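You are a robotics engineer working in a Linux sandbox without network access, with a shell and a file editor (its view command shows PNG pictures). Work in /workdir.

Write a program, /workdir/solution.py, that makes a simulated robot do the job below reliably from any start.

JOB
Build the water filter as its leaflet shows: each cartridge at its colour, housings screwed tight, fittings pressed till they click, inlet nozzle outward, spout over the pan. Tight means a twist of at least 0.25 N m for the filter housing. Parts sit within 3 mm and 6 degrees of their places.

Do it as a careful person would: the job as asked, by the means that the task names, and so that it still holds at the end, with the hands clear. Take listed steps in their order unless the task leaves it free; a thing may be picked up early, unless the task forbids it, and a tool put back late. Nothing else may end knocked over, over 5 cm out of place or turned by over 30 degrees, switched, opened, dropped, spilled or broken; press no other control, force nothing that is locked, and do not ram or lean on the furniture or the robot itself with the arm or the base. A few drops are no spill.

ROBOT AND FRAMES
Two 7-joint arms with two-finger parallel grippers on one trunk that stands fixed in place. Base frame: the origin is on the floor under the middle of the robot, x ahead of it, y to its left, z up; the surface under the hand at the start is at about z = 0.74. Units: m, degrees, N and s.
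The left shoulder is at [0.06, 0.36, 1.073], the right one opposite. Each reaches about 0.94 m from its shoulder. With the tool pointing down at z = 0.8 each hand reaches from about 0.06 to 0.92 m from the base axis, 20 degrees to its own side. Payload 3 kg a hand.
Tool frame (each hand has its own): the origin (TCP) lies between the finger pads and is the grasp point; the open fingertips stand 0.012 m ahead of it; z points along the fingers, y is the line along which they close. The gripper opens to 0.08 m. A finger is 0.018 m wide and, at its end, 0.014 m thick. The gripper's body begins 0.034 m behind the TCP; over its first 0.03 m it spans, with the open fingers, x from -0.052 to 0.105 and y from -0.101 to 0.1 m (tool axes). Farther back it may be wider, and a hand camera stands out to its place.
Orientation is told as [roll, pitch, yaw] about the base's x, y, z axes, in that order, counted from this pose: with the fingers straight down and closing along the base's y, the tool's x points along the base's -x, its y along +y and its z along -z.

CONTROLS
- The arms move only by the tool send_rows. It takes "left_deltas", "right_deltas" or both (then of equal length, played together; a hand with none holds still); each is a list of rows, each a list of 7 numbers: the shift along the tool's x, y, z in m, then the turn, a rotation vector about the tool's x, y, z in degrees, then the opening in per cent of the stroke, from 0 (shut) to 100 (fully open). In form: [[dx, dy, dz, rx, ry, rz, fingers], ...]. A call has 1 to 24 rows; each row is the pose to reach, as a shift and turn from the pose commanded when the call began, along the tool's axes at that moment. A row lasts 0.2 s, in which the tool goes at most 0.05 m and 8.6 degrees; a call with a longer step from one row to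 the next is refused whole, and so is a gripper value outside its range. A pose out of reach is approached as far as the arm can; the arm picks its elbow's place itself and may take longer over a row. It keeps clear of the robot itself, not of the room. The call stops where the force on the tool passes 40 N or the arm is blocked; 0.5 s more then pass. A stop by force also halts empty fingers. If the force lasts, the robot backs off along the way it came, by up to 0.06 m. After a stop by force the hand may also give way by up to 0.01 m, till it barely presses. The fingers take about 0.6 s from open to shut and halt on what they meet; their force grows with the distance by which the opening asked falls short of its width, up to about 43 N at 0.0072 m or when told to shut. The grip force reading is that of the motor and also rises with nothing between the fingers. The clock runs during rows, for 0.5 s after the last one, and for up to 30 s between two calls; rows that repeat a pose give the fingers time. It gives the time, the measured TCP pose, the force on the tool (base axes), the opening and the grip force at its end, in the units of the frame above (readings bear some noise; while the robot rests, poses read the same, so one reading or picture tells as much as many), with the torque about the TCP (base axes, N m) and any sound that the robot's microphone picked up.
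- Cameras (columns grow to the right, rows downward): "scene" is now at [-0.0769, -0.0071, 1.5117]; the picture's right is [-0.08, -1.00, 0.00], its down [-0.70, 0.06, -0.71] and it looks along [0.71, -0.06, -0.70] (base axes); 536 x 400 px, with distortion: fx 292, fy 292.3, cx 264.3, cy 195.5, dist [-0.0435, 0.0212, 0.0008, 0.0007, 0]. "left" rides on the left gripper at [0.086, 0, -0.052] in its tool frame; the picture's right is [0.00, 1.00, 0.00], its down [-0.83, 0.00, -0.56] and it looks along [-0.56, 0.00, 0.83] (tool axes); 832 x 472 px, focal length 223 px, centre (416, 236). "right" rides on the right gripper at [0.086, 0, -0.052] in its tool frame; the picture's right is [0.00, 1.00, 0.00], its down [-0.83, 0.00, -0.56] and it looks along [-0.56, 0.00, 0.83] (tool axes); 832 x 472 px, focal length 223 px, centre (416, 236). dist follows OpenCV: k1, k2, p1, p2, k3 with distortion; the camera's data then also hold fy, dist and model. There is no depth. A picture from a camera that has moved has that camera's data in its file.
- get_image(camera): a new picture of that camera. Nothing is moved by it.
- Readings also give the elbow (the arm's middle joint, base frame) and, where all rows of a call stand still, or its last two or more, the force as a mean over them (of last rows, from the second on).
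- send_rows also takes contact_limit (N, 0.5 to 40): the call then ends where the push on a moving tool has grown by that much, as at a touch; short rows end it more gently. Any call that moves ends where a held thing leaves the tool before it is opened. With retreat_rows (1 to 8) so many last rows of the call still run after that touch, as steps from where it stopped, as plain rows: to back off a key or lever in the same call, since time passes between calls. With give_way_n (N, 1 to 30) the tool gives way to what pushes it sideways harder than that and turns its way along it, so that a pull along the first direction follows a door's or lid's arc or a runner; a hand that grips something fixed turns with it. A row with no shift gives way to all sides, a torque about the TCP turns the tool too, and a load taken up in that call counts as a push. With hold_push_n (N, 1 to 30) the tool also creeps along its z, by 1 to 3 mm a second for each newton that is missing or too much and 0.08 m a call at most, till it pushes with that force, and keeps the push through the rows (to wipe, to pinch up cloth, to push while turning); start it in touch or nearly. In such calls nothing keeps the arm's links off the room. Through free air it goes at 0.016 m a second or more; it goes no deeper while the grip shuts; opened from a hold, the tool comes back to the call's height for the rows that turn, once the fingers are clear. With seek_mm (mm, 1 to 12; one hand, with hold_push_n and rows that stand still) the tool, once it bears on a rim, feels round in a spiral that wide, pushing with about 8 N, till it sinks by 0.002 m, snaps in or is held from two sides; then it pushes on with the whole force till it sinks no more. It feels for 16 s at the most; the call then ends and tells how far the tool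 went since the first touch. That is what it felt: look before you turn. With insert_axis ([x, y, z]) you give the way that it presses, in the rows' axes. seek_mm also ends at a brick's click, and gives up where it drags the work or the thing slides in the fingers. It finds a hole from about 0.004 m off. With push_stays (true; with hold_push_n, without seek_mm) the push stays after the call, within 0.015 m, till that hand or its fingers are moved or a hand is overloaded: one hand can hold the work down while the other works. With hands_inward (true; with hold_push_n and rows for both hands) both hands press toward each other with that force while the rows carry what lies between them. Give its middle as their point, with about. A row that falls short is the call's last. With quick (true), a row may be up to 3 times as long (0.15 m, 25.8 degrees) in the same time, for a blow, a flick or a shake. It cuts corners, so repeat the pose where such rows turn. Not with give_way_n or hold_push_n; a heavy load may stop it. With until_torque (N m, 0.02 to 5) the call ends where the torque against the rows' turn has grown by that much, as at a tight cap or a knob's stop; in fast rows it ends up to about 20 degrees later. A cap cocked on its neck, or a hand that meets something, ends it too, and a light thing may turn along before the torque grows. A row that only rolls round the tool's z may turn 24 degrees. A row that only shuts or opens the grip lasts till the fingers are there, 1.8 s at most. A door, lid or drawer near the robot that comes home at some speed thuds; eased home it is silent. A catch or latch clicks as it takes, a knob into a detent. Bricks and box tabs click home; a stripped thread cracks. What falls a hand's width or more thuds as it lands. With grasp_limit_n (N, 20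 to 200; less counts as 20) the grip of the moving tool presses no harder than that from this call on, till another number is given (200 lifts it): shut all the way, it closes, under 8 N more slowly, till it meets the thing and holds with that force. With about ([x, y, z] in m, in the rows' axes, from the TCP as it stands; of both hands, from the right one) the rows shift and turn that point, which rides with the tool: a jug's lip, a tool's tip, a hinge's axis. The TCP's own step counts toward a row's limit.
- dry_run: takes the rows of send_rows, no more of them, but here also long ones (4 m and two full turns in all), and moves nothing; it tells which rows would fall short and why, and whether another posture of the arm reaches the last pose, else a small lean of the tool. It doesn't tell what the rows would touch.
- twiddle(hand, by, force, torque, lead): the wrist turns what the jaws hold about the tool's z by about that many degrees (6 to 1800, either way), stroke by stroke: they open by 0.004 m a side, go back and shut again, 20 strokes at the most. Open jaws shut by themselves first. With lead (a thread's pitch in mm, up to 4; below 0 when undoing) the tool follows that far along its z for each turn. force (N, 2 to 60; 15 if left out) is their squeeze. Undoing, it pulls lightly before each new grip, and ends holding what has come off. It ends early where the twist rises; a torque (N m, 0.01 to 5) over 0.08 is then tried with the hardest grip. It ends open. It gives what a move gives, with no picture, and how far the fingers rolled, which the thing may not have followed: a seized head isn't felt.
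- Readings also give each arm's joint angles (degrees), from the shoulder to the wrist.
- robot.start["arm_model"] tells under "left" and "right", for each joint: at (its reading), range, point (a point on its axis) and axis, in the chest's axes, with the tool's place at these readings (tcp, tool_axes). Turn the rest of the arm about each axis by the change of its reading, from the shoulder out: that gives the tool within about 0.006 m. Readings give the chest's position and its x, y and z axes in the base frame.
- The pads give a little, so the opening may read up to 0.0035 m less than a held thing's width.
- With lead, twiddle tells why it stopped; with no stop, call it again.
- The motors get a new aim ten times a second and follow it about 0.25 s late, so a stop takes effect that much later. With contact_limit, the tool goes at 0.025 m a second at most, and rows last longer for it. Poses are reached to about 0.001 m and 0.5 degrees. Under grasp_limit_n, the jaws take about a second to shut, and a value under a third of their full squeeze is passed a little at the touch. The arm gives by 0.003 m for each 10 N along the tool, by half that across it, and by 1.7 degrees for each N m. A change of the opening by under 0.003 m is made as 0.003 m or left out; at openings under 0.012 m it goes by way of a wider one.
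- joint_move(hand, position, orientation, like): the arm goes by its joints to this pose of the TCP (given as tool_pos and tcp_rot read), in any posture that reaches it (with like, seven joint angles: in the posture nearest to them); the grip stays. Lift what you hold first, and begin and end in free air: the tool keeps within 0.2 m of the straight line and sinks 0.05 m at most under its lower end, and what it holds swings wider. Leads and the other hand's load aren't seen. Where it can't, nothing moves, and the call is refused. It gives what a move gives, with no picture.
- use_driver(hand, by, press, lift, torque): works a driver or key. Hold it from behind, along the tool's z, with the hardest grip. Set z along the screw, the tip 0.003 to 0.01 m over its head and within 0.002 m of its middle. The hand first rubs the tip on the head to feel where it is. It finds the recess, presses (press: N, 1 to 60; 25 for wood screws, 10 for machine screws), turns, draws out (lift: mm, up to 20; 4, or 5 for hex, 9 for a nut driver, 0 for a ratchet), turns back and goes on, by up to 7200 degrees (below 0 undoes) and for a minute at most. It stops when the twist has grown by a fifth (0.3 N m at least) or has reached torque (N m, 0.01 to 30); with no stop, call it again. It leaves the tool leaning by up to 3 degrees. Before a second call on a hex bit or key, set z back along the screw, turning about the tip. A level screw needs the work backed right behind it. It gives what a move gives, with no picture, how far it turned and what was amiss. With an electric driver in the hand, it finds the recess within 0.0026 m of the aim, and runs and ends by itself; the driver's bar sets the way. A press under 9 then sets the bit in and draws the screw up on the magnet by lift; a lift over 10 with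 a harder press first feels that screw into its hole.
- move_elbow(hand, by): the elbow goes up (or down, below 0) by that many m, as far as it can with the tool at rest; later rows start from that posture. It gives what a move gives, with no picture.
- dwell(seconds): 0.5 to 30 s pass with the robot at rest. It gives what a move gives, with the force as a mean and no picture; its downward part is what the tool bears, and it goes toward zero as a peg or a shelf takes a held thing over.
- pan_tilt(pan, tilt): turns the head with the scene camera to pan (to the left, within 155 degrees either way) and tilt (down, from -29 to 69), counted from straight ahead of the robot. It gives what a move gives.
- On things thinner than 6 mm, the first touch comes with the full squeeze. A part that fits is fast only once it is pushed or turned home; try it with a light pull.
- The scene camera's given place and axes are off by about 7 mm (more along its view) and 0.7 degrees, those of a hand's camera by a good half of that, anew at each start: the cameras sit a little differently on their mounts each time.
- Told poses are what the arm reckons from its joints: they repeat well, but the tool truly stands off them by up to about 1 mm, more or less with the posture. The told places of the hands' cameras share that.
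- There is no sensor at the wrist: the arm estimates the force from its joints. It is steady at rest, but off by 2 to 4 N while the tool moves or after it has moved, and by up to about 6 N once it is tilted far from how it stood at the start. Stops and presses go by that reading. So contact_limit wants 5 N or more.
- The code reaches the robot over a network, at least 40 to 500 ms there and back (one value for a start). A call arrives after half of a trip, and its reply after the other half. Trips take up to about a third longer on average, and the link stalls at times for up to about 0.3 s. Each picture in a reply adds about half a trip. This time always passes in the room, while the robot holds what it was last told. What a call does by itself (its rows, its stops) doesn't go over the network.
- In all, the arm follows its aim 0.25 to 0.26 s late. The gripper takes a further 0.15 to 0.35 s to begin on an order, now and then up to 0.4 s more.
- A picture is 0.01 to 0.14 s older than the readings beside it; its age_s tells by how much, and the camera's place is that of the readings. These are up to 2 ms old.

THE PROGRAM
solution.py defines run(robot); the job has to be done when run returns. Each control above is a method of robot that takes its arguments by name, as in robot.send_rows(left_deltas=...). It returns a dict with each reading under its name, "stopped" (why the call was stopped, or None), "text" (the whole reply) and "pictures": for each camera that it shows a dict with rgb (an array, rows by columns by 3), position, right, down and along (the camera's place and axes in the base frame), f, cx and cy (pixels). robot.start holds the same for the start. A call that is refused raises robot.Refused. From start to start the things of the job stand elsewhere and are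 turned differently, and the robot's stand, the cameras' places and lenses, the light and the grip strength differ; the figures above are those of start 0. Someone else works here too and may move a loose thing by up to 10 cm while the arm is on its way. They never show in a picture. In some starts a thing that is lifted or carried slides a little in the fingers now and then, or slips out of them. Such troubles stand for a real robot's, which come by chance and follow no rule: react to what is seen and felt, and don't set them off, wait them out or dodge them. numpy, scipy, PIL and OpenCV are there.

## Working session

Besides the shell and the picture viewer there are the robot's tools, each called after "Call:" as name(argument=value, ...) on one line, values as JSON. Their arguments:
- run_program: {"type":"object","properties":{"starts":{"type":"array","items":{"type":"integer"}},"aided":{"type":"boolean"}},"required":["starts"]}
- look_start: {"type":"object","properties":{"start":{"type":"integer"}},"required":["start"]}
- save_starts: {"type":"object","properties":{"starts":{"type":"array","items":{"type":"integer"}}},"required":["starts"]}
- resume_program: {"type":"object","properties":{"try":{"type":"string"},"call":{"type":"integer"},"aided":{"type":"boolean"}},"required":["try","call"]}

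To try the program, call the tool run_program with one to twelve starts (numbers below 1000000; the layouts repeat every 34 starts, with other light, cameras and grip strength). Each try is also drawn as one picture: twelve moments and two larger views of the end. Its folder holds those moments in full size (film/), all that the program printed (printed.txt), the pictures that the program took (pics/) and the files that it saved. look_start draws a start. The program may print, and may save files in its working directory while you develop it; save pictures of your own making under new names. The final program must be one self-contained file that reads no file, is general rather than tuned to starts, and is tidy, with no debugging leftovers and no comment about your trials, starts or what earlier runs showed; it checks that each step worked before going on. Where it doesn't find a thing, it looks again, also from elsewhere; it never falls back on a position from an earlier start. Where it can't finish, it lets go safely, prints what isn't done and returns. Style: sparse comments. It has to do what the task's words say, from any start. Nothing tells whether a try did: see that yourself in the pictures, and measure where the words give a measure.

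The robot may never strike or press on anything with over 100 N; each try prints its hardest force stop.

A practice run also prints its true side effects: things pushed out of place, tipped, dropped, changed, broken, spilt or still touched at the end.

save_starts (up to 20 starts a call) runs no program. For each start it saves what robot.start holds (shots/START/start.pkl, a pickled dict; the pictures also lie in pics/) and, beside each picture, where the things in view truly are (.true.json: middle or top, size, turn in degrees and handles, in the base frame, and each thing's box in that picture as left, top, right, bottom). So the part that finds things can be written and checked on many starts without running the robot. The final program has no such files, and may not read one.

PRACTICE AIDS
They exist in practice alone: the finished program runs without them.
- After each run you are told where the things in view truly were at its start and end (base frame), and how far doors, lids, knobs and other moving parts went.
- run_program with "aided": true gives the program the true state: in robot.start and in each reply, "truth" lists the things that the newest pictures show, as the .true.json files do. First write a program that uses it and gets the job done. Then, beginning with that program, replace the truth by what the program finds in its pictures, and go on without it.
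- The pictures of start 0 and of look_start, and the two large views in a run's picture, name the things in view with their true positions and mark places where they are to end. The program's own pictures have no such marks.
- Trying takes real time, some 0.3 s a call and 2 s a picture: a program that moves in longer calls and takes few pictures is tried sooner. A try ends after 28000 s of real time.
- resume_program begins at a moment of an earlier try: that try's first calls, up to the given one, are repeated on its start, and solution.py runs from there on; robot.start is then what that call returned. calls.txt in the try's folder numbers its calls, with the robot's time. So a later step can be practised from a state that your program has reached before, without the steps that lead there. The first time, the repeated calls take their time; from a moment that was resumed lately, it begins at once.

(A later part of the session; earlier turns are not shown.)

```bash
cd /workdir; cat dev/b.sh; cat src/[a-z]_*.py > solution.py; wc solution.py; python3 -m pyflakes solution.py 2>&1 | head; grep -n "open(\|print(\|pickle\|import " solution.py; cat src/a_geom.py src/b_models.py
```

```text
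#!/bin/bash
# b.sh 'python settings'  -> solution.py with dev hooks
cd /workdir; cat src/[a-z]_*.py dev/hooks.py > solution.py; echo "$1" >> solution.py; python -c "import ast;ast.parse(open('solution.py').read())"
  2222  15097 121648 solution.py
python3.13: No module named pyflakes
1:import collections
2:import contextlib
3:import copy
4:import functools
5:import itertools
7:import cv2
8:import numpy as np
9:from scipy import ndimage
10:from scipy.spatial.transform import Rotation
2146:            print('A catch has popped, and no fitting has clicked again.')
2214:        print('Stopped:', trouble)
2220:        print("The arm couldn't be drawn back.")
2222:        print('Not fitted:', ', '.join(seat.kind.name for step in job.empty_seats() for seat in step))
import collections
import contextlib
import copy
import functools
import itertools

import cv2
import numpy as np
from scipy import ndimage
from scipy.spatial.transform import Rotation

# Geometry. Poses are 4x4 matrices, single or stacked; shapes are written in mm and held in m.

X, Y, Z = np.eye(3)
SAME = np.eye(4)
RANDOM = np.random.default_rng(0)


def norm(v):
    return np.linalg.norm(v, axis=-1)


def unit(v):
    return v / (norm(v)[..., None] + 1e-12)


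def frame(R=np.eye(3), p=(0, 0, 0)):
    T = np.tile(SAME, np.broadcast_shapes(np.shape(R)[:-2], np.shape(p)[:-1]) + (1, 1))
    T[..., :3, :3], T[..., :3, 3] = R, p
    return T


def place(T):
    return T[..., :3, 3]


def shift(*p):
    return frame(p=p[0] if len(p) == 1 else p)


def lifted(poses, height):
    return shift(Z * np.asarray(height)[..., None]) @ poses


def spin(vector):
    vector = np.asarray(vector, float)
    return frame(Rotation.from_rotvec(vector.reshape(-1, 3)).as_matrix().reshape(*vector.shape, 3))


def turn(axis, degrees):
    return spin(unit(np.asarray(axis, float)) * np.radians(degrees)[..., None])


def inverse(T):
    R = T[..., :3, :3].swapaxes(-1, -2)
    return frame(R, -(R @ T[..., :3, 3:])[..., 0])


def apply(T, points):
    return np.asarray(points) @ T[..., :3, :3].swapaxes(-1, -2) + (place(T) if T.ndim == 2 else place(T)[..., None, :])


def rotvec(T):
    return Rotation.from_matrix(T[..., :3, :3].reshape(-1, 3, 3)).as_rotvec().reshape(*T.shape[:-2], 3)


def angle(a, b):
    return np.degrees(np.arccos(np.clip((unit(a) * unit(b)).sum(-1), -1, 1)))


def swing(a, b):
    """The smallest turn that takes direction a to direction b."""
    return turn(np.cross(a, b) + 1e-9 * np.cross(a, [0.6, 0.8, 1e-3]), angle(a, b))


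def about(point, T):
    return shift(point) @ T @ shift(-np.asarray(point))


def nudge(T, step):
    """T shifted by step[:3] and turned about its own origin by step[3:], along the outer axes."""
    return shift(step[..., :3]) @ about(place(T), spin(step[..., 3:])) @ T


def between(a, b, share):
    step = np.r_[place(b) - place(a), rotvec(b @ inverse(a))]
    return nudge(a, np.asarray(share)[..., None] * step)


def spread(half, step):
    n = max(1, int(2 * half / step))
    return (np.arange(n) + 0.5) / n * 2 - 1


def circle(radius, step, least=6):
    a = np.linspace(0, 2 * np.pi, max(least, int(2 * np.pi * radius / step)), endpoint=False)
    return np.c_[np.cos(a), np.sin(a), a * 0]


class Solid:
    """A box, or a cylinder along its own z that may be hollow."""

    def __init__(self, pose, half, colour, is_round=False, bore=0.0):
        self.pose, self.half, self.colour, self.is_round, self.bore = pose, np.array(half), colour, is_round, bore

    def moved(self, T):
        return Solid(T @ self.pose, self.half, self.colour, self.is_round, self.bore)

    def local(self, points):
        return (points - place(self.pose)) @ self.pose[:3, :3]

    def corners(self):
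        return apply(self.pose, self.half * list(itertools.product((-1, 1), repeat=3)))

    def distance(self, points):
        x, y, z = np.moveaxis(self.local(points), -1, 0)
        if self.is_round:
            radius = np.sqrt(x * x + y * y)
            x, y = np.maximum(radius - self.half[0], (self.bore or -1) - radius), -1
        else:
            x, y = abs(x) - self.half[0], abs(y) - self.half[1]
        z = abs(z) - self.half[2]
        outside = np.sqrt(np.maximum(x, 0) ** 2 + np.maximum(y, 0) ** 2 + np.maximum(z, 0) ** 2)
        return outside + np.minimum(np.maximum(np.maximum(x, y), z), 0)

    def cast(self, eye, rays, shrink=0.0):
        """The multiple of each ray at which it first meets the solid, or infinity."""
        o = np.moveaxis(self.local(eye), -1, 0)
        d = np.moveaxis(rays @ self.pose[:3, :3], -1, 0) + 1e-12
        half, enter, leave = self.half - shrink, -np.inf, np.inf
        for k in (2,) if self.is_round else (0, 1, 2):
            middle, span = -o[k] / d[k], half[k] / abs(d[k])
            enter, leave = np.maximum(enter, middle - span), np.minimum(leave, middle + span)
        if self.is_round:
            square = d[0] ** 2 + d[1] ** 2
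            middle = -(o[0] * d[0] + o[1] * d[1]) / square
            miss = o[0] ** 2 + o[1] ** 2 - middle ** 2 * square
            span = np.sqrt(np.maximum(half[0] ** 2 - miss, 0) / square)
            enter, leave = np.maximum(enter, middle - span), np.minimum(leave, middle + span)
            if self.bore:
                span = np.sqrt(np.maximum((self.bore + shrink) ** 2 - miss, 0) / square)
                enter = np.where(abs(enter - middle) < span, middle + span, enter)
        return np.where((enter < leave) & (enter > 0), enter, np.inf)

    def outline(self, eye, step):
        """Points and directions along the edges and the silhouette, hidden ones too."""
        points, along = [], []
        if self.is_round:
            for radius, end in itertools.product(filter(None, (self.half[0], self.bore)), (-1, 1)):
                ring = circle(radius, step, 12)
                points.append(ring * radius + Z * end * self.half[2])
                along.append(np.cross(Z, ring))
            o, t = self.local(eye), spread(self.half[2], step)
            for side in (-1, 1):
                a = np.arctan2(o[1], o[0]) + side * np.arccos(min(1, self.half[0] / (np.hypot(o[0], o[1]) + 1e-9)))
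                points.append(np.c_[t * 0 + np.cos(a), t * 0 + np.sin(a), t] * self.half)
                along.append(np.tile(Z, (len(t), 1)))
        else:
            for k, u, v in itertools.product(range(3), (-1, 1), (-1, 1)):
                t = spread(self.half[k], step)
                points.append(np.roll(np.c_[t, t * 0 + u, t * 0 + v], k, 1) * self.half)
                along.append(np.tile(np.eye(3)[k], (len(t), 1)))
        return apply(self.pose, np.vstack(points)), np.vstack(along) @ self.pose[:3, :3].T

    def patches(self, step):
        """Middles of small pieces of the surface, and their outward areas."""
        points, areas, (a, _, h) = [], [], self.half
        if self.is_round:
            heights = spread(h, step) * h
            for (radius, side), z in itertools.product(((a, 1), (self.bore, -1))[:1 + bool(self.bore)], heights):
                ring = circle(radius, step)
                points.append(ring * radius + Z * z)
                areas.append(ring * side * 4 * np.pi * radius * h / len(ring) / len(heights))
            radii = (a + self.bore) / 2 + spread((a - self.bore) / 2, step) * (a - self.bore) / 2
            for radius, end in itertools.product(radii, (-1, 1)):
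                ring = circle(radius, step, 3)
                points.append(ring * radius + Z * end * h)
                areas.append(ring * 0 + Z * end * 2 * np.pi * radius * (a - self.bore) / len(ring) / len(radii))
        else:
            for k, end in itertools.product(range(3), (-1, 1)):
                _, b, c = np.roll(self.half, -k)
                face = np.roll(list(itertools.product([end], spread(b, step), spread(c, step))), k, 1)
                points.append(face * self.half)
                areas.append(face * 0 + np.eye(3)[k] * end * 4 * b * c / len(face))
        return apply(self.pose, np.vstack(points)), np.vstack(areas) @ self.pose[:3, :3].T


def rod(a, b, diameter, colour='', bore=0.0):
    a, b = np.array(a) / 1e3, np.array(b) / 1e3
    half = diameter / 2e3, diameter / 2e3, norm(b - a) / 2
    return Solid(shift((a + b) / 2) @ swing(Z, unit(b - a)), half, colour, True, bore / 2e3)


def post(z0, z1, diameter, colour='', bore=0.0, at=(0, 0)):
    return rod((*at, z0), (*at, z1), diameter, colour, bore)


def block(xs, ys, zs, colour=''):
    bounds = np.array([xs, ys, zs]) / 1e3
    return Solid(shift(bounds.mean(1)), abs(bounds[:, 1] - bounds[:, 0]) / 2, colour)


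def moved(T, solids):
    return [solid.moved(T) for solid in solids]


def distance(solids, points):
    return np.min([solid.distance(points) for solid in solids], 0)


def cast(solids, eye, rays, shrink=0.0):
    return np.min([solid.cast(eye, rays, shrink) for solid in solids], 0)


class Cloud:
    """Points all over some solids, in small groups, for testing many poses against obstacles at once."""

    def __init__(self, solids, step):
        points = np.vstack([p for s in solids for p in (s.patches(step)[0], s.outline(X, step)[0])])
        self.points = points[distance(solids, points) > -1e-4]
        groups = [self.points]
        while len(groups[0]) > 24:
            groups = [half for g in groups for half in np.array_split(g[g[:, np.ptp(g, axis=0).argmax()].argsort()], 2)]
        self.groups = np.array([np.resize(g, groups[0].shape) for g in groups])
        self.middles = self.groups.mean(1)
        self.radii = norm(self.groups - self.middles[:, None]).max(1)

    def clearance(self, poses, obstacles, cap=0.02):
        """The least distance to the obstacles at each pose; it is exact up to cap, unless they overlap by far."""
        poses = poses.reshape(-1, 4, 4)
        if len(poses) > 3000:
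            return np.concatenate([self.clearance(poses[k:k + 3000], obstacles, cap)
                                   for k in range(0, len(poses), 3000)])
        least, size = np.full(len(poses), cap), norm(self.points).max()
        for solid in obstacles:
            near = np.flatnonzero((solid.distance(place(poses)) < size + least) & (least > min(cap, 0) - 0.002))
            if len(near):
                n, g = np.nonzero(solid.distance(apply(poses[near], self.middles)) < self.radii + least[near, None])
                np.minimum.at(least, near[n], solid.distance(apply(poses[near[n]], self.groups[g])).min(1))
        return least


# The things. Places are in the frame of the filter's base: origin under its middle, z from the floor.

TABLE = 0.740
BOSSES = [(40, 125), (40, 40), (40, -45)]
RING_STANDS = [(-45, 340), (-45, 250), (50, -365)]


def tray(x, y, wall, zs, colour, at=(0, 0)):
    sides = [block((s * (x - wall), s * x), (-y, y), zs, colour) for s in (-1, 1)]
    sides += [block((wall - x, x - wall), (s * (y - wall), s * y), zs, colour) for s in (-1, 1)]
    return moved(shift(at[0] / 1e3, at[1] / 1e3, 0), sides)


SOCKETS = [post(780, 793, 18.5, 'grey', 12, (-50, 150)),
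           *[post(780, 791.3, 16.5, 'grey', 8.6, (-50, y)) for y in (110, 74, 44, 8, -24)],
           post(780, 791.4, 21.6, 'grey', 12.5, (-50, -66)), post(780, 797, 18.4, 'grey', 8.8, (45, -135)),
           *tray(34, 32, 3, (780, 784.4), 'grey', (-40, -135))]
MOUNTS = [solid for at in BOSSES
          for solid in (post(780, 791.7, 42.4, 'white', at=at), post(791.7, 808, 12.7, 'white', at=at))]
LABELS = [block((-5.75, 5.75), (y - 27.5, y + 27.5), (779.9, 780.3), colour)
          for (_, y), colour in zip(BOSSES, ('white', 'black', 'orange'))]
SLAB = [block((-81, 81), (-176, 176), (749, 779), 'any'), block((-79, 79), (-174, 174), (770, 780), 'pale')]
BOARD = [block((-90, 180), (-420, 420), (700, 749), 'board'),
         *[post(749, 760.5, 21, 'board', 8, (143, y)) for y in (128, 92, 48, 12, -45)],
         post(749, 761.2, 25, 'board', 12, (143, -110)), post(749, 767.5, 18, 'board', 8, (154.7, -184.8)),
         *[solid for (x, y), d, w in [(at, 42.6, 28) for at in RING_STANDS] + [((135, -330), 18, 18)]
           for solid in (post(749, 760, d, 'board', at=(x, y)),
                         block((x - 5, x + 5), (y - w, y + w), (749, 758), 'board'))]]
MARKS = SOCKETS + LABELS + BOARD[1:8]
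ROOM = [block((-383, 500), (-660, 640), (600, 740), 'table'),
        block((0, 30), (-900, 900), (14, 310), 'any').moved(shift(0.239, 0, TABLE) @ turn(Y, 30)),
        block((-600, 600), (635, 800), (0, 2000), 'any'),
        block((-74, 169), (-660, -445), (740, 822), 'any'), block((-107, 202), (-660, -478), (740, 840), 'any'),
        *[post(740, 822, 66, 'any', at=(x, -478)) for x in (-74, 169)],
        block((-900, -383), (-900, 900), (600, 739), 'black')]
FIXED = ROOM + BOARD + SLAB + SOCKETS + MOUNTS + LABELS


def fingers(gap):
    g = gap * 500
    return [block((-x, x), (s * (g + y0), s * (g + y1)), zs, 'any') for s in (-1, 1) for x, y0, y1, zs in
            ((9, 0, 14, (-7, 12)), (10, 4, 19, (-14, -7)), (10.5, 5, 23, (-22, -14)), (10.5, 5, 26.5, (-40, -22)))]


def pads(gap):
    return [block((-9, 9), (s * gap * 500, s * (gap * 500 + 9)), (-5.2, 8.9), 'black') for s in (-1, 1)]


PALM = [block((-19, 19), (-99, 99), (-55, -41), 'any'), block((-23, 23), (-102, 102), (-112, -50), 'any'),
        block((-14, 14), (-93, 93), (-42, -34), 'any'), block((-31, 31), (-60, 60), (-112, -62), 'any'),
        block((-52, 0), (-19, 19), (-82, -46), 'any'),
        block((-10, 10), (-16, 16), (-26, -3.5), 'any').moved(shift(0.086, 0, -0.052) @ turn(Y, -34.3)),
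        rod((28, 0, -95), (90, 0, -70), 24, 'any'), post(-170, -110, 92, 'any'),
        *[rod((0, 0, -138), (40, y, -138), 50, 'any') for y in (-95, 95)]]
PALM_IN_VIEW = block((-19, 19), (-99, 99), (-55, -31), 'any')


def sphere_points(n):
    k = np.arange(n) + 0.5
    z, a = 1 - 2 * k / n, k * np.pi * (3 - 5 ** 0.5)
    return np.c_[np.sqrt(1 - z * z) * np.cos(a), np.sqrt(1 - z * z) * np.sin(a), z]


DIRECTIONS = sphere_points(160)


class Kind:
    """What a part looks like and how it can be held. It is written upright on z = 0 and kept about its middle.

    turns: how many places round z look alike (0: all). ends: whether it is the same upside down.
    flats: the sides of which one is up when it lies. key: the colour that gives it away.
    grips: each has two ends of the line that the pads press on, the width there, and the closing axis (None: any).
    tips: grips that only do for carrying it somewhere. look: its shape to the eye, where the solids are too rough.
    upright: how much likelier it stands than not. homes: the stands made for it.
    """

    def __init__(self, name, solids, grips=(), key='', turns=0, ends=False, flats=(X, -X), upright=0.0,
                 homes=(), tips=(), look=()):
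        self.name, self.key, self.turns, self.ends, self.upright = name, key, turns, ends, upright
        self.flats = unit(np.array(flats))
        heights = np.vstack([s.outline(X, 1)[0] for s in solids])[:, 2]
        self.middle = (heights.min() + heights.max()) / 2
        self.solids = moved(shift(0, 0, -self.middle), solids)
        self.grips, self.tips = ([(np.array(line) / 1e3 - Z * self.middle, width / 1e3, axis)
                                  for line, width, axis in given] for given in (grips, tips))
        self.homes = [self.standing(*home) for home in homes]
        self.seen = moved(shift(0, 0, -self.middle), look) or [s for s in self.solids if s.colour != 'clear']
        step = np.sqrt(sum(norm(s.patches(0.01)[1]).sum() for s in self.seen) / 300)
        pieces = [(*s.patches(step), s.colour) for s in self.seen]
        points, areas = np.vstack([p for p, _, _ in pieces]), np.vstack([a for _, a, _ in pieces])
        outer = distance(self.seen, points + unit(areas) * 3e-4) > 0
        self.points, self.areas = points[outer].astype(np.float32), areas[outer].astype(np.float32)
        self.colours = np.concatenate([[c] * len(p) for p, _, c in pieces])[outer]
        lifted = self.points + unit(self.areas) * 3e-4
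        self.open_to = np.isinf(cast(self.seen, lifted, DIRECTIONS[:, None]))
        self.cloud = Cloud(self.solids, max(0.003, step))
        self.radius = norm(self.cloud.points).max()

    def standing(self, x, y, z, yaw=0):
        return shift(x / 1e3, y / 1e3, z / 1e3 + self.middle) @ turn(Z, yaw)

    def levelled(self, pose):
        """The nearest pose in which the part could stand or lie on a level top."""
        up = pose[2, :3]
        sides = self.flats if self.turns else [unit(up * (1, 1, 0))]
        return pose @ swing(max([Z, -Z, *sides], key=lambda side: side @ up), up)

    def alike(self, pose):
        """Poses in which the part looks the same."""
        poses = pose @ turn(Z, np.arange(0, 360, 360 / (self.turns or 12)))
        return np.vstack([poses, poses @ turn(X, 180)]) if self.ends else poses

    def nearest(self, pose, other):
        """The pose that looks like the first and is turned least from the other."""
        pose = min(self.alike(pose), key=lambda T: norm(rotvec(T @ inverse(other))))
        return pose if self.turns else frame((swing(other[:3, 2], pose[:3, 2]) @ other)[:3, :3], place(pose))


def girth(z0, z1, width, axis=None):
    return ((0, 0, z0), (0, 0, z1)), width, axis


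def endwise(height, y=0):
    return ((0, y - 2.5, height / 2), (0, y + 2.5, height / 2)), height, Z


def wall(way, slant):
    middle, along = way * 24.2 + Z * 2, unit(Z + way * slant) * 2
    return (middle - along, middle + along), 6.5, unit(way - Z * slant)


def cartridge(name, body, caps):
    solids = [post(0, 4, 32.6, caps, 14.5), post(4, 91, 32, body, 14.5), post(91, 95, 32.6, caps, 14.5)]
    return Kind(name + ' cartridge', solids, [girth(4, 91, 32)], body, ends=True)


ARCH = [(0, 0, 39.5), (0, 0, 122.5), (-3.5, 0, 135.5), (-13, 0, 146.5), (-26, 0, 151.2), (-62, 0, 152.5),
        (-74, 0, 149.5), (-83, 0, 140), (-85.8, 0, 128.5), (-85.9, 0, 111.5)]
SPOUT = Kind('spout', [post(0, 0.8, 6, 'metal'), post(0.8, 16.5, 7.9, 'metal'), post(16.5, 39.5, 18.1, 'metal'),
                       *[rod(a, b, 9, 'metal') for a, b in zip(ARCH, ARCH[1:])]],
             [girth(42.5, 122.5, 9, Y), girth(42.5, 122.5, 9, X), (((0, 0, 117.5), (-4, 0, 137.5)), 9, Y)],
             'metal', turns=1, flats=[(0.02, side, -0.04) for side in (1, -1)], homes=[(154.7, -184.8, 751.5, 13)])
LINK = Kind('link tube', [*[post(*sizes, 'white', at=(0, y)) for y in (-18, 18)
                            for sizes in ((0, 9, 8), (9, 29, 15.2), (29, 30.8, 11))],
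                          rod((0, -18, 22.8), (0, 18, 22.8), 10.2, 'blue')],
            [girth(9, 29, 51.2, Y), (((0, -9, 22.8), (0, 9, 22.8)), 10.2, X),
             *[(((0, y, 9), (0, y, 29)), 15.2, X) for y in (-18, 18)]],
            'blue', turns=2, tips=[endwise(30.8, -18), endwise(30.8, 18), (((0, -9, 22.8), (0, 9, 22.8)), 10.2, Z),
                                   *[(((0, y, 9), (0, y, 17)), 15.2, Y) for y in (-18, 18)]])
SIEVE = Kind('inlet sieve', [post(0, 26, 11, 'red')], [girth(0, 26, 11)], 'red', ends=True, tips=[endwise(26)])
VALVE = Kind('tap valve', [post(0, 10.3, 12, 'brass'), post(10.3, 21.7, 17.6, 'brass'), post(21.7, 32, 7.5, 'brass')],
             [girth(10.3, 21.7, 17.6)], 'brass', tips=[endwise(32)])
STOPPER = Kind('flush stopper', [post(0, 9, 8, 'black'), post(9, 24.7, 15.6, 'black')], [girth(9, 24.7, 15.6)], 'black',
               tips=[endwise(24.7)])
ELBOW = Kind('inlet elbow', [post(0, 28, 27, 'white', 20), post(28, 37.5, 27, 'white'), post(37.5, 40, 22.5, 'white'),
                             rod((0, 10, 32), (0, 27, 32), 13, 'white'), rod((0, 27, 32), (0, 30.7, 32), 11, 'red')],
             [girth(0, 37.5, 27), (((0, 8.6, 27), (0, 8.6, 37)), 44.2, Y)], 'white', turns=1,
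             flats=[(side, -0.28, 0) for side in (1, -1)], upright=0.1, tips=[endwise(40)])
COLLAR = Kind('spout collar', [post(0, 5.5, 33, 'metal', 19.6), post(5.5, 9, 28, 'metal', 19.6)], [girth(0, 5.5, 33)],
              'metal', upright=0.15, homes=[(135, -330, 758)])
PAN = Kind('drip pan', [block((-27.4, 27.4), (-25.3, 25.3), (0, 2.5), 'black'),
                        *tray(29.7, 27.6, 2.3, (0, 18), 'black')],
           [girth(0, 18, 56, Y), girth(0, 18, 60, X)], 'black', turns=2, upright=0.15)
KNOB = Kind('tap knob', [post(0, 11, 29.5, 'blue', 8), post(11, 15, 29.5, 'blue'), post(15, 17, 26.5, 'blue')],
            [girth(0, 15, 29.5)], 'blue', upright=0.15)
HOOP = circle(1, 1, 20) * 25.7 + Z * 2
RING = Kind('sealing ring', [post(0, 4, 54.4, 'black', 45.2)],
            [wall(way, slant) for way in circle(1, 1, 24) for slant in (0, 0.33, -0.33)],
            'black', ends=True, homes=[(x, y, 758) for x, y in RING_STANDS],
            look=[rod(a, b, 5, 'black') for a, b in zip(HOOP, np.roll(HOOP, 1, 0))])
GRID = Kind('drip grid', [*[block((x - 2, x + 2), (-24, 24), (10, 12.5), 'metal') for x in range(-24, 25, 8)],
                          *[block((-26, 26), (s * 20, s * 23.5), (0, 10), 'metal') for s in (-1, 1)],
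                          block((-10, 10), (-1.25, 1.25), (12.5, 24.5), 'metal')],
            [girth(12.5, 24.5, 2.5, Y), girth(0, 12.5, 48, Y), girth(8, 12.5, 52, X)], 'metal', turns=2, upright=0.1)
CARTRIDGES = [cartridge('sediment', 'white', 'blue'), cartridge('carbon', 'black', 'white'),
              cartridge('mineral', 'orange', 'white')]
HOUSING = Kind('filter housing', [post(0, 14, 55.3, 'blue', 46), post(14, 104.4, 51, 'clear', 46),
                                  post(104.4, 118, 55.3, 'blue'), post(118, 121, 51, 'blue')],
               [girth(104.4, 118, 55.3), girth(22, 103, 51)], 'blue')
```

```bash
cd /workdir; cat src/i_job.py
```

```text
# The leaflet's steps, and the way through them.


class Seat:
    """Where a part belongs.

    Counted from there in mm, it comes in from entry, is in below inside, and is let go of at hold.
    The shut hand may go lower than that by sink.
    """

    def __init__(self, kind, at, z, entry, inside, snaps=False, hold=0, yaws=(0,)):
        self.kind, self.pose, self.snaps, self.yaws = kind, kind.standing(*at, z), snaps, np.array(yaws)
        self.entry, self.inside, self.hold = entry / 1e3, inside / 1e3, hold / 1e3
        self.sink = 0.015 if kind is RING else 0.0012 * snaps

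    def targets(self):
        return np.vstack([self.kind.alike(pose) for pose in lifted(self.pose, self.hold) @ turn(Z, self.yaws)])

    def misfit(self, part):
        """How far a part is beside and above this seat, and by how many degrees it is askew."""
        offset = place(part.pose) - place(self.pose)
        return norm(offset[:2]), offset[2], mismatch(self.kind, self.targets(), part.pose)[1].min()

    def has(self, part):
        """Whether the part is in this seat, though maybe not home."""
        limits = 0.003 + self.kind.radius / 6, min(self.entry, 0.02), 45 if part.fast else 20
        return np.all(np.less(self.misfit(part), (0.018, 0.02, 35) if self.kind is RING else limits))

    def is_astride(self, ring):
        """Whether a ring lies on top of its boss, too far off the middle to be pressed down."""
        beside, above, _ = self.misfit(ring)
        return beside > (0.003, 0.001)[ring.pushes % 2] and above > 0.005

    def is_home(self, part, slack):
        if self.snaps or self.kind is HOUSING and not part.fast:
            return part.fast
        limits = 0.0025, min(0.004, self.entry / 2), max(3, np.degrees(0.002 / self.kind.radius))
        return np.all(np.less(self.misfit(part), np.multiply(limits, slack + (part.fast and not self.hold))))


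STEPS = [[Seat(LINK, (-50, 92), 782.3, 11, 5, True), Seat(LINK, (-50, 26), 782.3, 11, 5, True),
          Seat(SIEVE, (-50, 150), 779.5, 16, 5)],
         [Seat(STOPPER, (-50, -24), 782.3, 11, 6, True), Seat(VALVE, (-50, -66), 781.5, 12, 7.5, True),
          Seat(ELBOW, (-50, 150), 780, 27, 8, True)],
         [Seat(COLLAR, (45, -135), 779.5, 20, 12), Seat(KNOB, (-50, -66), 803, 13.5, 7, True),
          Seat(PAN, (-40, -135), 779.7, 7, 2.2)],
         [*[Seat(RING, at, 779.5, 30, 30, hold=28) for at in BOSSES], Seat(GRID, (-40, -135), 782, 17.5, 7)],
         [Seat(kind, at, 791.3, 20.5, 9) for kind, at in zip(CARTRIDGES, BOSSES)],
         [Seat(HOUSING, at, 783.5, 106, 12, hold=7.5) for at in BOSSES],
         [Seat(SPOUT, (45, -135), 782.2, 17, 4, True)]]
SPOUT_STAND = Seat(SPOUT, (154.7, -184.8), 751, 18.5, 5.5, yaws=range(0, 360, 15))
STAGES = 'direct', 'stand', 'fetch'
# How far short of lying a part may be let go of, as a slope: slim parts tip onto their sides, the collar onto its foot.
SLANTS = {SPOUT: (0, 0.2), COLLAR: (0.36, 0.6), **dict.fromkeys((LINK, SIEVE, STOPPER, VALVE, ELBOW), (0, 0.5))}
PAN_FRAME = np.array([-0.04, -0.135, 0.78])
SPOTS = np.array([PAN_FRAME, *itertools.product((-0.16, -0.23), np.arange(-0.36, 0.5, 0.06), [TABLE])])


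class Job(Worker):
    def where(self, part):
        return self.arm.pose @ part.pose if part.held else part.pose

    def resting(self, part, seat, poses, extra=0.0):
        """Free places on a level top for a part turned like these poses, with costs. Large parts wait at the sides."""
        kind, others, waits = part.kind, self.bench.known(part)[len(FIXED):], part.kind is not seat.kind
        turned = (turn(Z, np.arange(0, 360, 30))[:, None] @ frame(poses[:, :3, :3])).reshape(-1, 4, 4)
        turned = lifted(turned, 0.0003 - apply(turned, kind.cloud.points)[..., 2].min(1))
        upright, way = (abs(turned[:, 2, 2]) > 0.95).all(), norm((SPOTS - place(self.where(part)))[:, :2])
        costs = 2 * way + 3 * norm(SPOTS - place(seat.pose))
        costs += waits * (3 * (kind in LARGE) * (abs(SPOTS[:, 1]) < 0.28) + 5 * (way < 0.08))
        costs[0] = costs.min() if upright and kind.radius < 0.036 and not waits else np.inf
        costs[distance(others + BOARD[:1], SPOTS + Z * 0.02) < min(kind.radius, 0.055) + 0.005] = np.inf
        costs += 30 * np.maximum(kind.radius + 0.04 - distance(others + ROOM[1:], SPOTS), 0)
        best = leading(SPOTS[:, 1] > 0.03, costs, 2)
        targets = (shift(SPOTS[best])[:, None] @ turned).reshape(-1, 4, 4)
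        costs = np.repeat(costs[best] - costs.min(), len(turned)) + np.resize(extra, len(targets))
        costs += 0.7 * (1 + targets[:, 0, 2]) * (not upright)
        free = kind.cloud.clearance(targets, others + BOARD[:1] + ROOM[1:]) > 0.012
        targets, costs = targets[free], costs[free]
        if upright:
            return targets, costs
        drops = 0, 0.004, 0.009, 0.016, 0.028
        return np.vstack([lifted(targets, d) for d in drops]), np.concatenate([costs + 270 * d for d in drops])

    def direct(self, part, seat, obstacles):
        """A plan that takes the part to its seat in one go."""
        goals = seat.targets(), 0
        plan = abs(part.pose[2, 2]) > 0.9 and Planner(part, obstacles, self.arms, 22).best(*goals, 3, seat.sink)
        return plan or Planner(part, obstacles, self.arms).best(*goals, 1, seat.sink)

    def stand(self, part, seat, obstacles):
        """A plan that stands the part up where there is room to take it from above."""
        if part.kind is SPOUT:
            return seat.kind is SPOUT and not SPOUT_STAND.has(part) and self.direct(part, SPOUT_STAND, obstacles)
        goals = self.resting(part, seat, np.array([SAME, turn(X, 180)][:1 + part.kind.ends]))
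        plan = abs(part.pose[2, 2]) > 0.9 and Planner(part, obstacles, self.arms, 22).best(*goals)
        return plan or Planner(part, obstacles, self.arms).best(*goals)

    def fetch(self, part, seat, obstacles):
        """A plan that lays the part on its side on the front of the table, or so nearly that it tips over by itself."""
        kind, up = part.kind, part.pose[2, :3]
        if abs(up[2]) > 0.7:
            sides = kind.flats if kind.turns else circle(1, 1, 8)
            poses = np.array([swing(unit(side + slant * (Z if kind is COLLAR else up)), Z)
                              for slant in SLANTS.get(kind, (0,)) for side in sides])
            extra = 3 * abs(poses[:, 2, 2]) + 3 * (kind is SPOUT) * (poses[:, 2, 1] > 0)
            return Planner(part, obstacles, self.arms).best(*self.resting(part, seat, poses, extra))
        goals = self.resting(part, seat, kind.levelled(part.pose)[None])
        plan = Planner(part, obstacles, self.arms, 55).best(*goals)
        if not (plan and plan.cost < 4.5):
            return Planner(part, obstacles, self.arms, 55, rough=True).best(*goals) or plan
        return plan

    def stages(self, part, seat):
        """The stages that would bring a part on toward the seat, or out of the way if it isn't its turn."""
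        upright = part.pose[2, 2] > 0.7 or part.kind.ends and part.pose[2, 2] < -0.7
        if part.kind is not seat.kind:
            return STAGES[1:] if upright or part.kind in LARGE else STAGES[2:]
        return STAGES[:1] if part.stage == 'stand' and upright else STAGES[:2] if part.stage == 'fetch' else STAGES

    def best_move(self, parts, seat, without=(), more=()):
        """A good plan of the earliest stage that has one, or else the cheapest.

        It is made as if some parts were gone, or more solids there.
        """
        plans = []
        for k, stage in enumerate(STAGES):
            for part in (p for p in parts if stage in self.stages(p, seat)):
                plan = getattr(self, stage)(part, seat, self.bench.known(part, *without) + list(more))
                if plan:
                    plan.cost, plan.stage = plan.cost + 4 * k, stage
                    plans.append(plan)
            if any(plan.cost < 4 * k + 8 for plan in plans):
                break
        return min(plans, key=lambda plan: plan.cost, default=None)

    def make_room(self, parts, seat, depth=0):
        """A plan that moves aside something that keeps the hand from these parts, or from the seat."""
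        points = np.array([place(p.pose) + Z * 0.04 for p in parts] + [place(seat.pose)])
        near = sorted(self.bench.loose(*parts), key=lambda other: distance(other.solids(), points).min())[:6]
        if not self.best_move(parts, seat, near):
            return None
        suspects = next(([other] for other in near if self.best_move(parts, seat, [other])), near[:3])
        plan = next(filter(None, (self.best_move([other], seat) for other in suspects)), None)
        return plan or not depth and self.make_room(suspects[:1], seat, 1)

    def in_the_way(self, parts, seat):
        """Loose parts that lie on the seat, or that would be shut in behind the filter once it stands tall."""
        loose = self.bench.loose(*parts)
        yield from (p for p in loose if seat.kind.cloud.clearance(seat.pose, p.solids())[0] < 0.002)
        tall = [solid for later in STEPS[5] for solid in moved(later.pose, HOUSING.solids)]
        for part in (p for p in loose if seat.kind in CARTRIDGES and p.kind in (HOUSING, SPOUT)):
            behind = part.pose[0, 3] > 0.08 and abs(part.pose[1, 3]) < 0.3 and not SPOUT_STAND.has(part)
            if behind and not self.best_move([part], seat, self.bench.loose(), tall):
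                yield part

    def move(self, parts, seat):
        """Take one of the parts a stage nearer to the seat, or first what is in the way."""
        choices = itertools.chain(([other] for other in self.in_the_way(parts, seat)), [parts])
        plan = next(filter(None, (self.best_move(some, seat) or self.make_room(some, seat) for some in choices)), None)
        if not plan:
            for part in parts:
                part.stage = None
                self.study(part)
            raise Trouble(f"the {seat.kind.name} can't be got at")
        self.take(plan)
        plan.part.stage = plan.stage
        if plan.stage == 'direct':
            self.insert(seat)
        elif plan.stage == 'stand' and plan.part.kind is SPOUT:
            self.insert(SPOUT_STAND)
        else:
            self.set_down(*plan.goals)

    def advance(self, seat, slack):
        """Do the next thing toward filling a seat."""
        for part in self.bench.missing():
            if part.last is not None and part.pose is None:
                self.search(part)
                part.last = None
        parts = [p for p in self.bench.loose() if p.kind is seat.kind]
        part = next((p for p in parts if seat.has(p)), None)
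        if not parts:
            self.search(self.bench.missing(seat.kind)[0])
        elif not part:
            self.move(parts, seat)
        elif seat.is_home(part, slack):
            askew = self.bearing(seat, part) if seat.kind in HANDLES else 0
            if abs(askew) > 3 * slack:
                return self.swivel(seat, part, askew)
            part.seat = seat
            self.relatch(seat)
            self.review(seat)
        elif seat.kind is HOUSING and part.pushes < (4 if seat.misfit(part)[1] > 0.003 else 2):
            self.screw(seat, part)
        elif seat.kind is RING and part.pushes < 4 and seat.is_astride(part):
            self.centre(seat, part)
        elif part.pushes < (5 if seat.kind is RING else 2 * seat.snaps):
            self.press(seat, part)
        else:
            self.move([part], seat)

    def relatch(self, seat):
        """If a catch has popped and not clicked since, press the fittings till it does, from this seat outward."""
        fitted = {p.seat: p for p in self.bench.placed() if p.seat and p.seat.snaps}
        unlatched = lambda: len(fitted) - sum(arm.clicks for arm in self.arms)
        covered = [VALVE] * any(other.kind is KNOB for other in fitted)
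        for other in sorted(fitted, key=lambda other: norm(place(other.pose) - place(seat.pose))):
            if unlatched() > 0 and other.kind not in covered:
                try:
                    self.press(other, fitted[other])
                except Trouble:
                    self.recover(other)
        if unlatched() > 0:
            print('A catch has popped, and no fitting has clicked again.')
        self.arm.clicks += unlatched()

    def review(self, seat):
        """Before the housings go on and at the end, see that what only rests in its seat is still there."""
        kinds = CARTRIDGES if seat.kind in CARTRIDGES else [PAN, GRID] * (seat.kind is SPOUT)
        parts = [p for p in self.bench.placed() if p.seat and p.kind in kinds]
        if parts and len(parts) == len(kinds):
            middle = np.mean([place(p.pose) for p in parts], 0)
            self.audit(self.observe(middle, 0.04 * len(parts), 2, [], *parts), parts)

    def recover(self, seat=None):
        """Put down what is held, on a stand, on a free place or else right below, and go up."""
        arm = self.arm
        for remedy in range(0 if seat else 2, 4):
            try:
                pose = arm.load and arm.load.kind.levelled(self.where(arm.load))
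                if arm.load and remedy == 0 and arm.load.kind is SPOUT and pose[2, 2] > 0.7:
                    self.insert(SPOUT_STAND)
                elif arm.load and remedy == 1:
                    self.set_down(*self.resting(arm.load, seat, pose[None]))
                elif arm.load and remedy > 1:
                    arm.slide(lifted(arm.pose, TABLE - arm.pose[2, 3]), 0.004, contact_limit=5)
                    self.release().lose()
                if not arm.load:
                    return arm.escape(self.obstacles())
            except Trouble:
                continue

    def reconsider(self, seat, thorough):
        """After repeated trouble, look afresh at the loose parts round the seat, or at all of them."""
        self.park()
        for part in self.bench.loose():
            if thorough:
                part.lose()
            elif norm(place(part.pose) - place(seat.pose)) < part.kind.radius + 0.07:
                self.study(part)
        if thorough:
            self.bench.take_stock(self.survey())

    def empty_seats(self):
        """The seats that are still to be filled, step by step."""
        filled = [part.seat for part in self.bench.parts]
        return list(filter(None, ([seat for seat in step if seat not in filled] for step in STEPS)))

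    def build(self):
        tries, troubles = collections.Counter(), collections.Counter()
        while self.empty_seats():
            seat = min(self.empty_seats()[0], key=lambda seat: tries[seat] // 12)
            tries[seat] += 1
            if tries[seat] > 36:
                raise Trouble(f"the {seat.kind.name} can't be fitted")
            try:
                if troubles[seat] >= 4:
                    troubles[seat] = 0
                    self.reconsider(seat, tries[seat] > 10)
                self.advance(seat, 1 + max(tries[seat] - 5, 0) / 12)
            except (Trouble, ValueError, IndexError):
                troubles[seat] += 1
                self.recover(seat)


def run(robot):
    job = Job(robot)
    try:
        job.begin(robot)
        job.build()
    except Trouble as trouble:
        print('Stopped:', trouble)
    finally:
        job.recover()
    try:
        job.park()
    except Trouble:
        print("The arm couldn't be drawn back.")
    if job.empty_seats():
        print('Not fitted:', ', '.join(seat.kind.name for step in job.empty_seats() for seat in step))
```

```bash
cd /workdir; grep -n -i "pop" runs/044_start201/*.txt | cut -c1-260 | head; ls runs/044_start201 | head -30; cp solution.py /tmp/solution_clean_044.py
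```

```text
runs/044_start201/log.txt:638:    c487 797.7 l send_ {'until_torque': 0.6} p=(-49.8 150.0 808.0) F=[-1.0, 0.0, 0.0] gap=26.0 ! ['heard: pop']
calls.txt
ck0040.pkl
ck0069.pkl
ck0101.pkl
ck0134.pkl
ck0167.pkl
ck0199.pkl
ck0262.pkl
ck0294.pkl
ck0364.pkl
ck0375.pkl
ck0407.pkl
ck0439.pkl
ck0471.pkl
ck0489.pkl
ck0495.pkl
ck0535.pkl
ck0565.pkl
ck0597.pkl
ck0634.pkl
ck0673.pkl
ck0707.pkl
ck0726.pkl
ck0786.pkl
ck0820.pkl
ck0856.pkl
ck0894.pkl
ck0900.pkl
ck0936.pkl
ck0949.pkl
```

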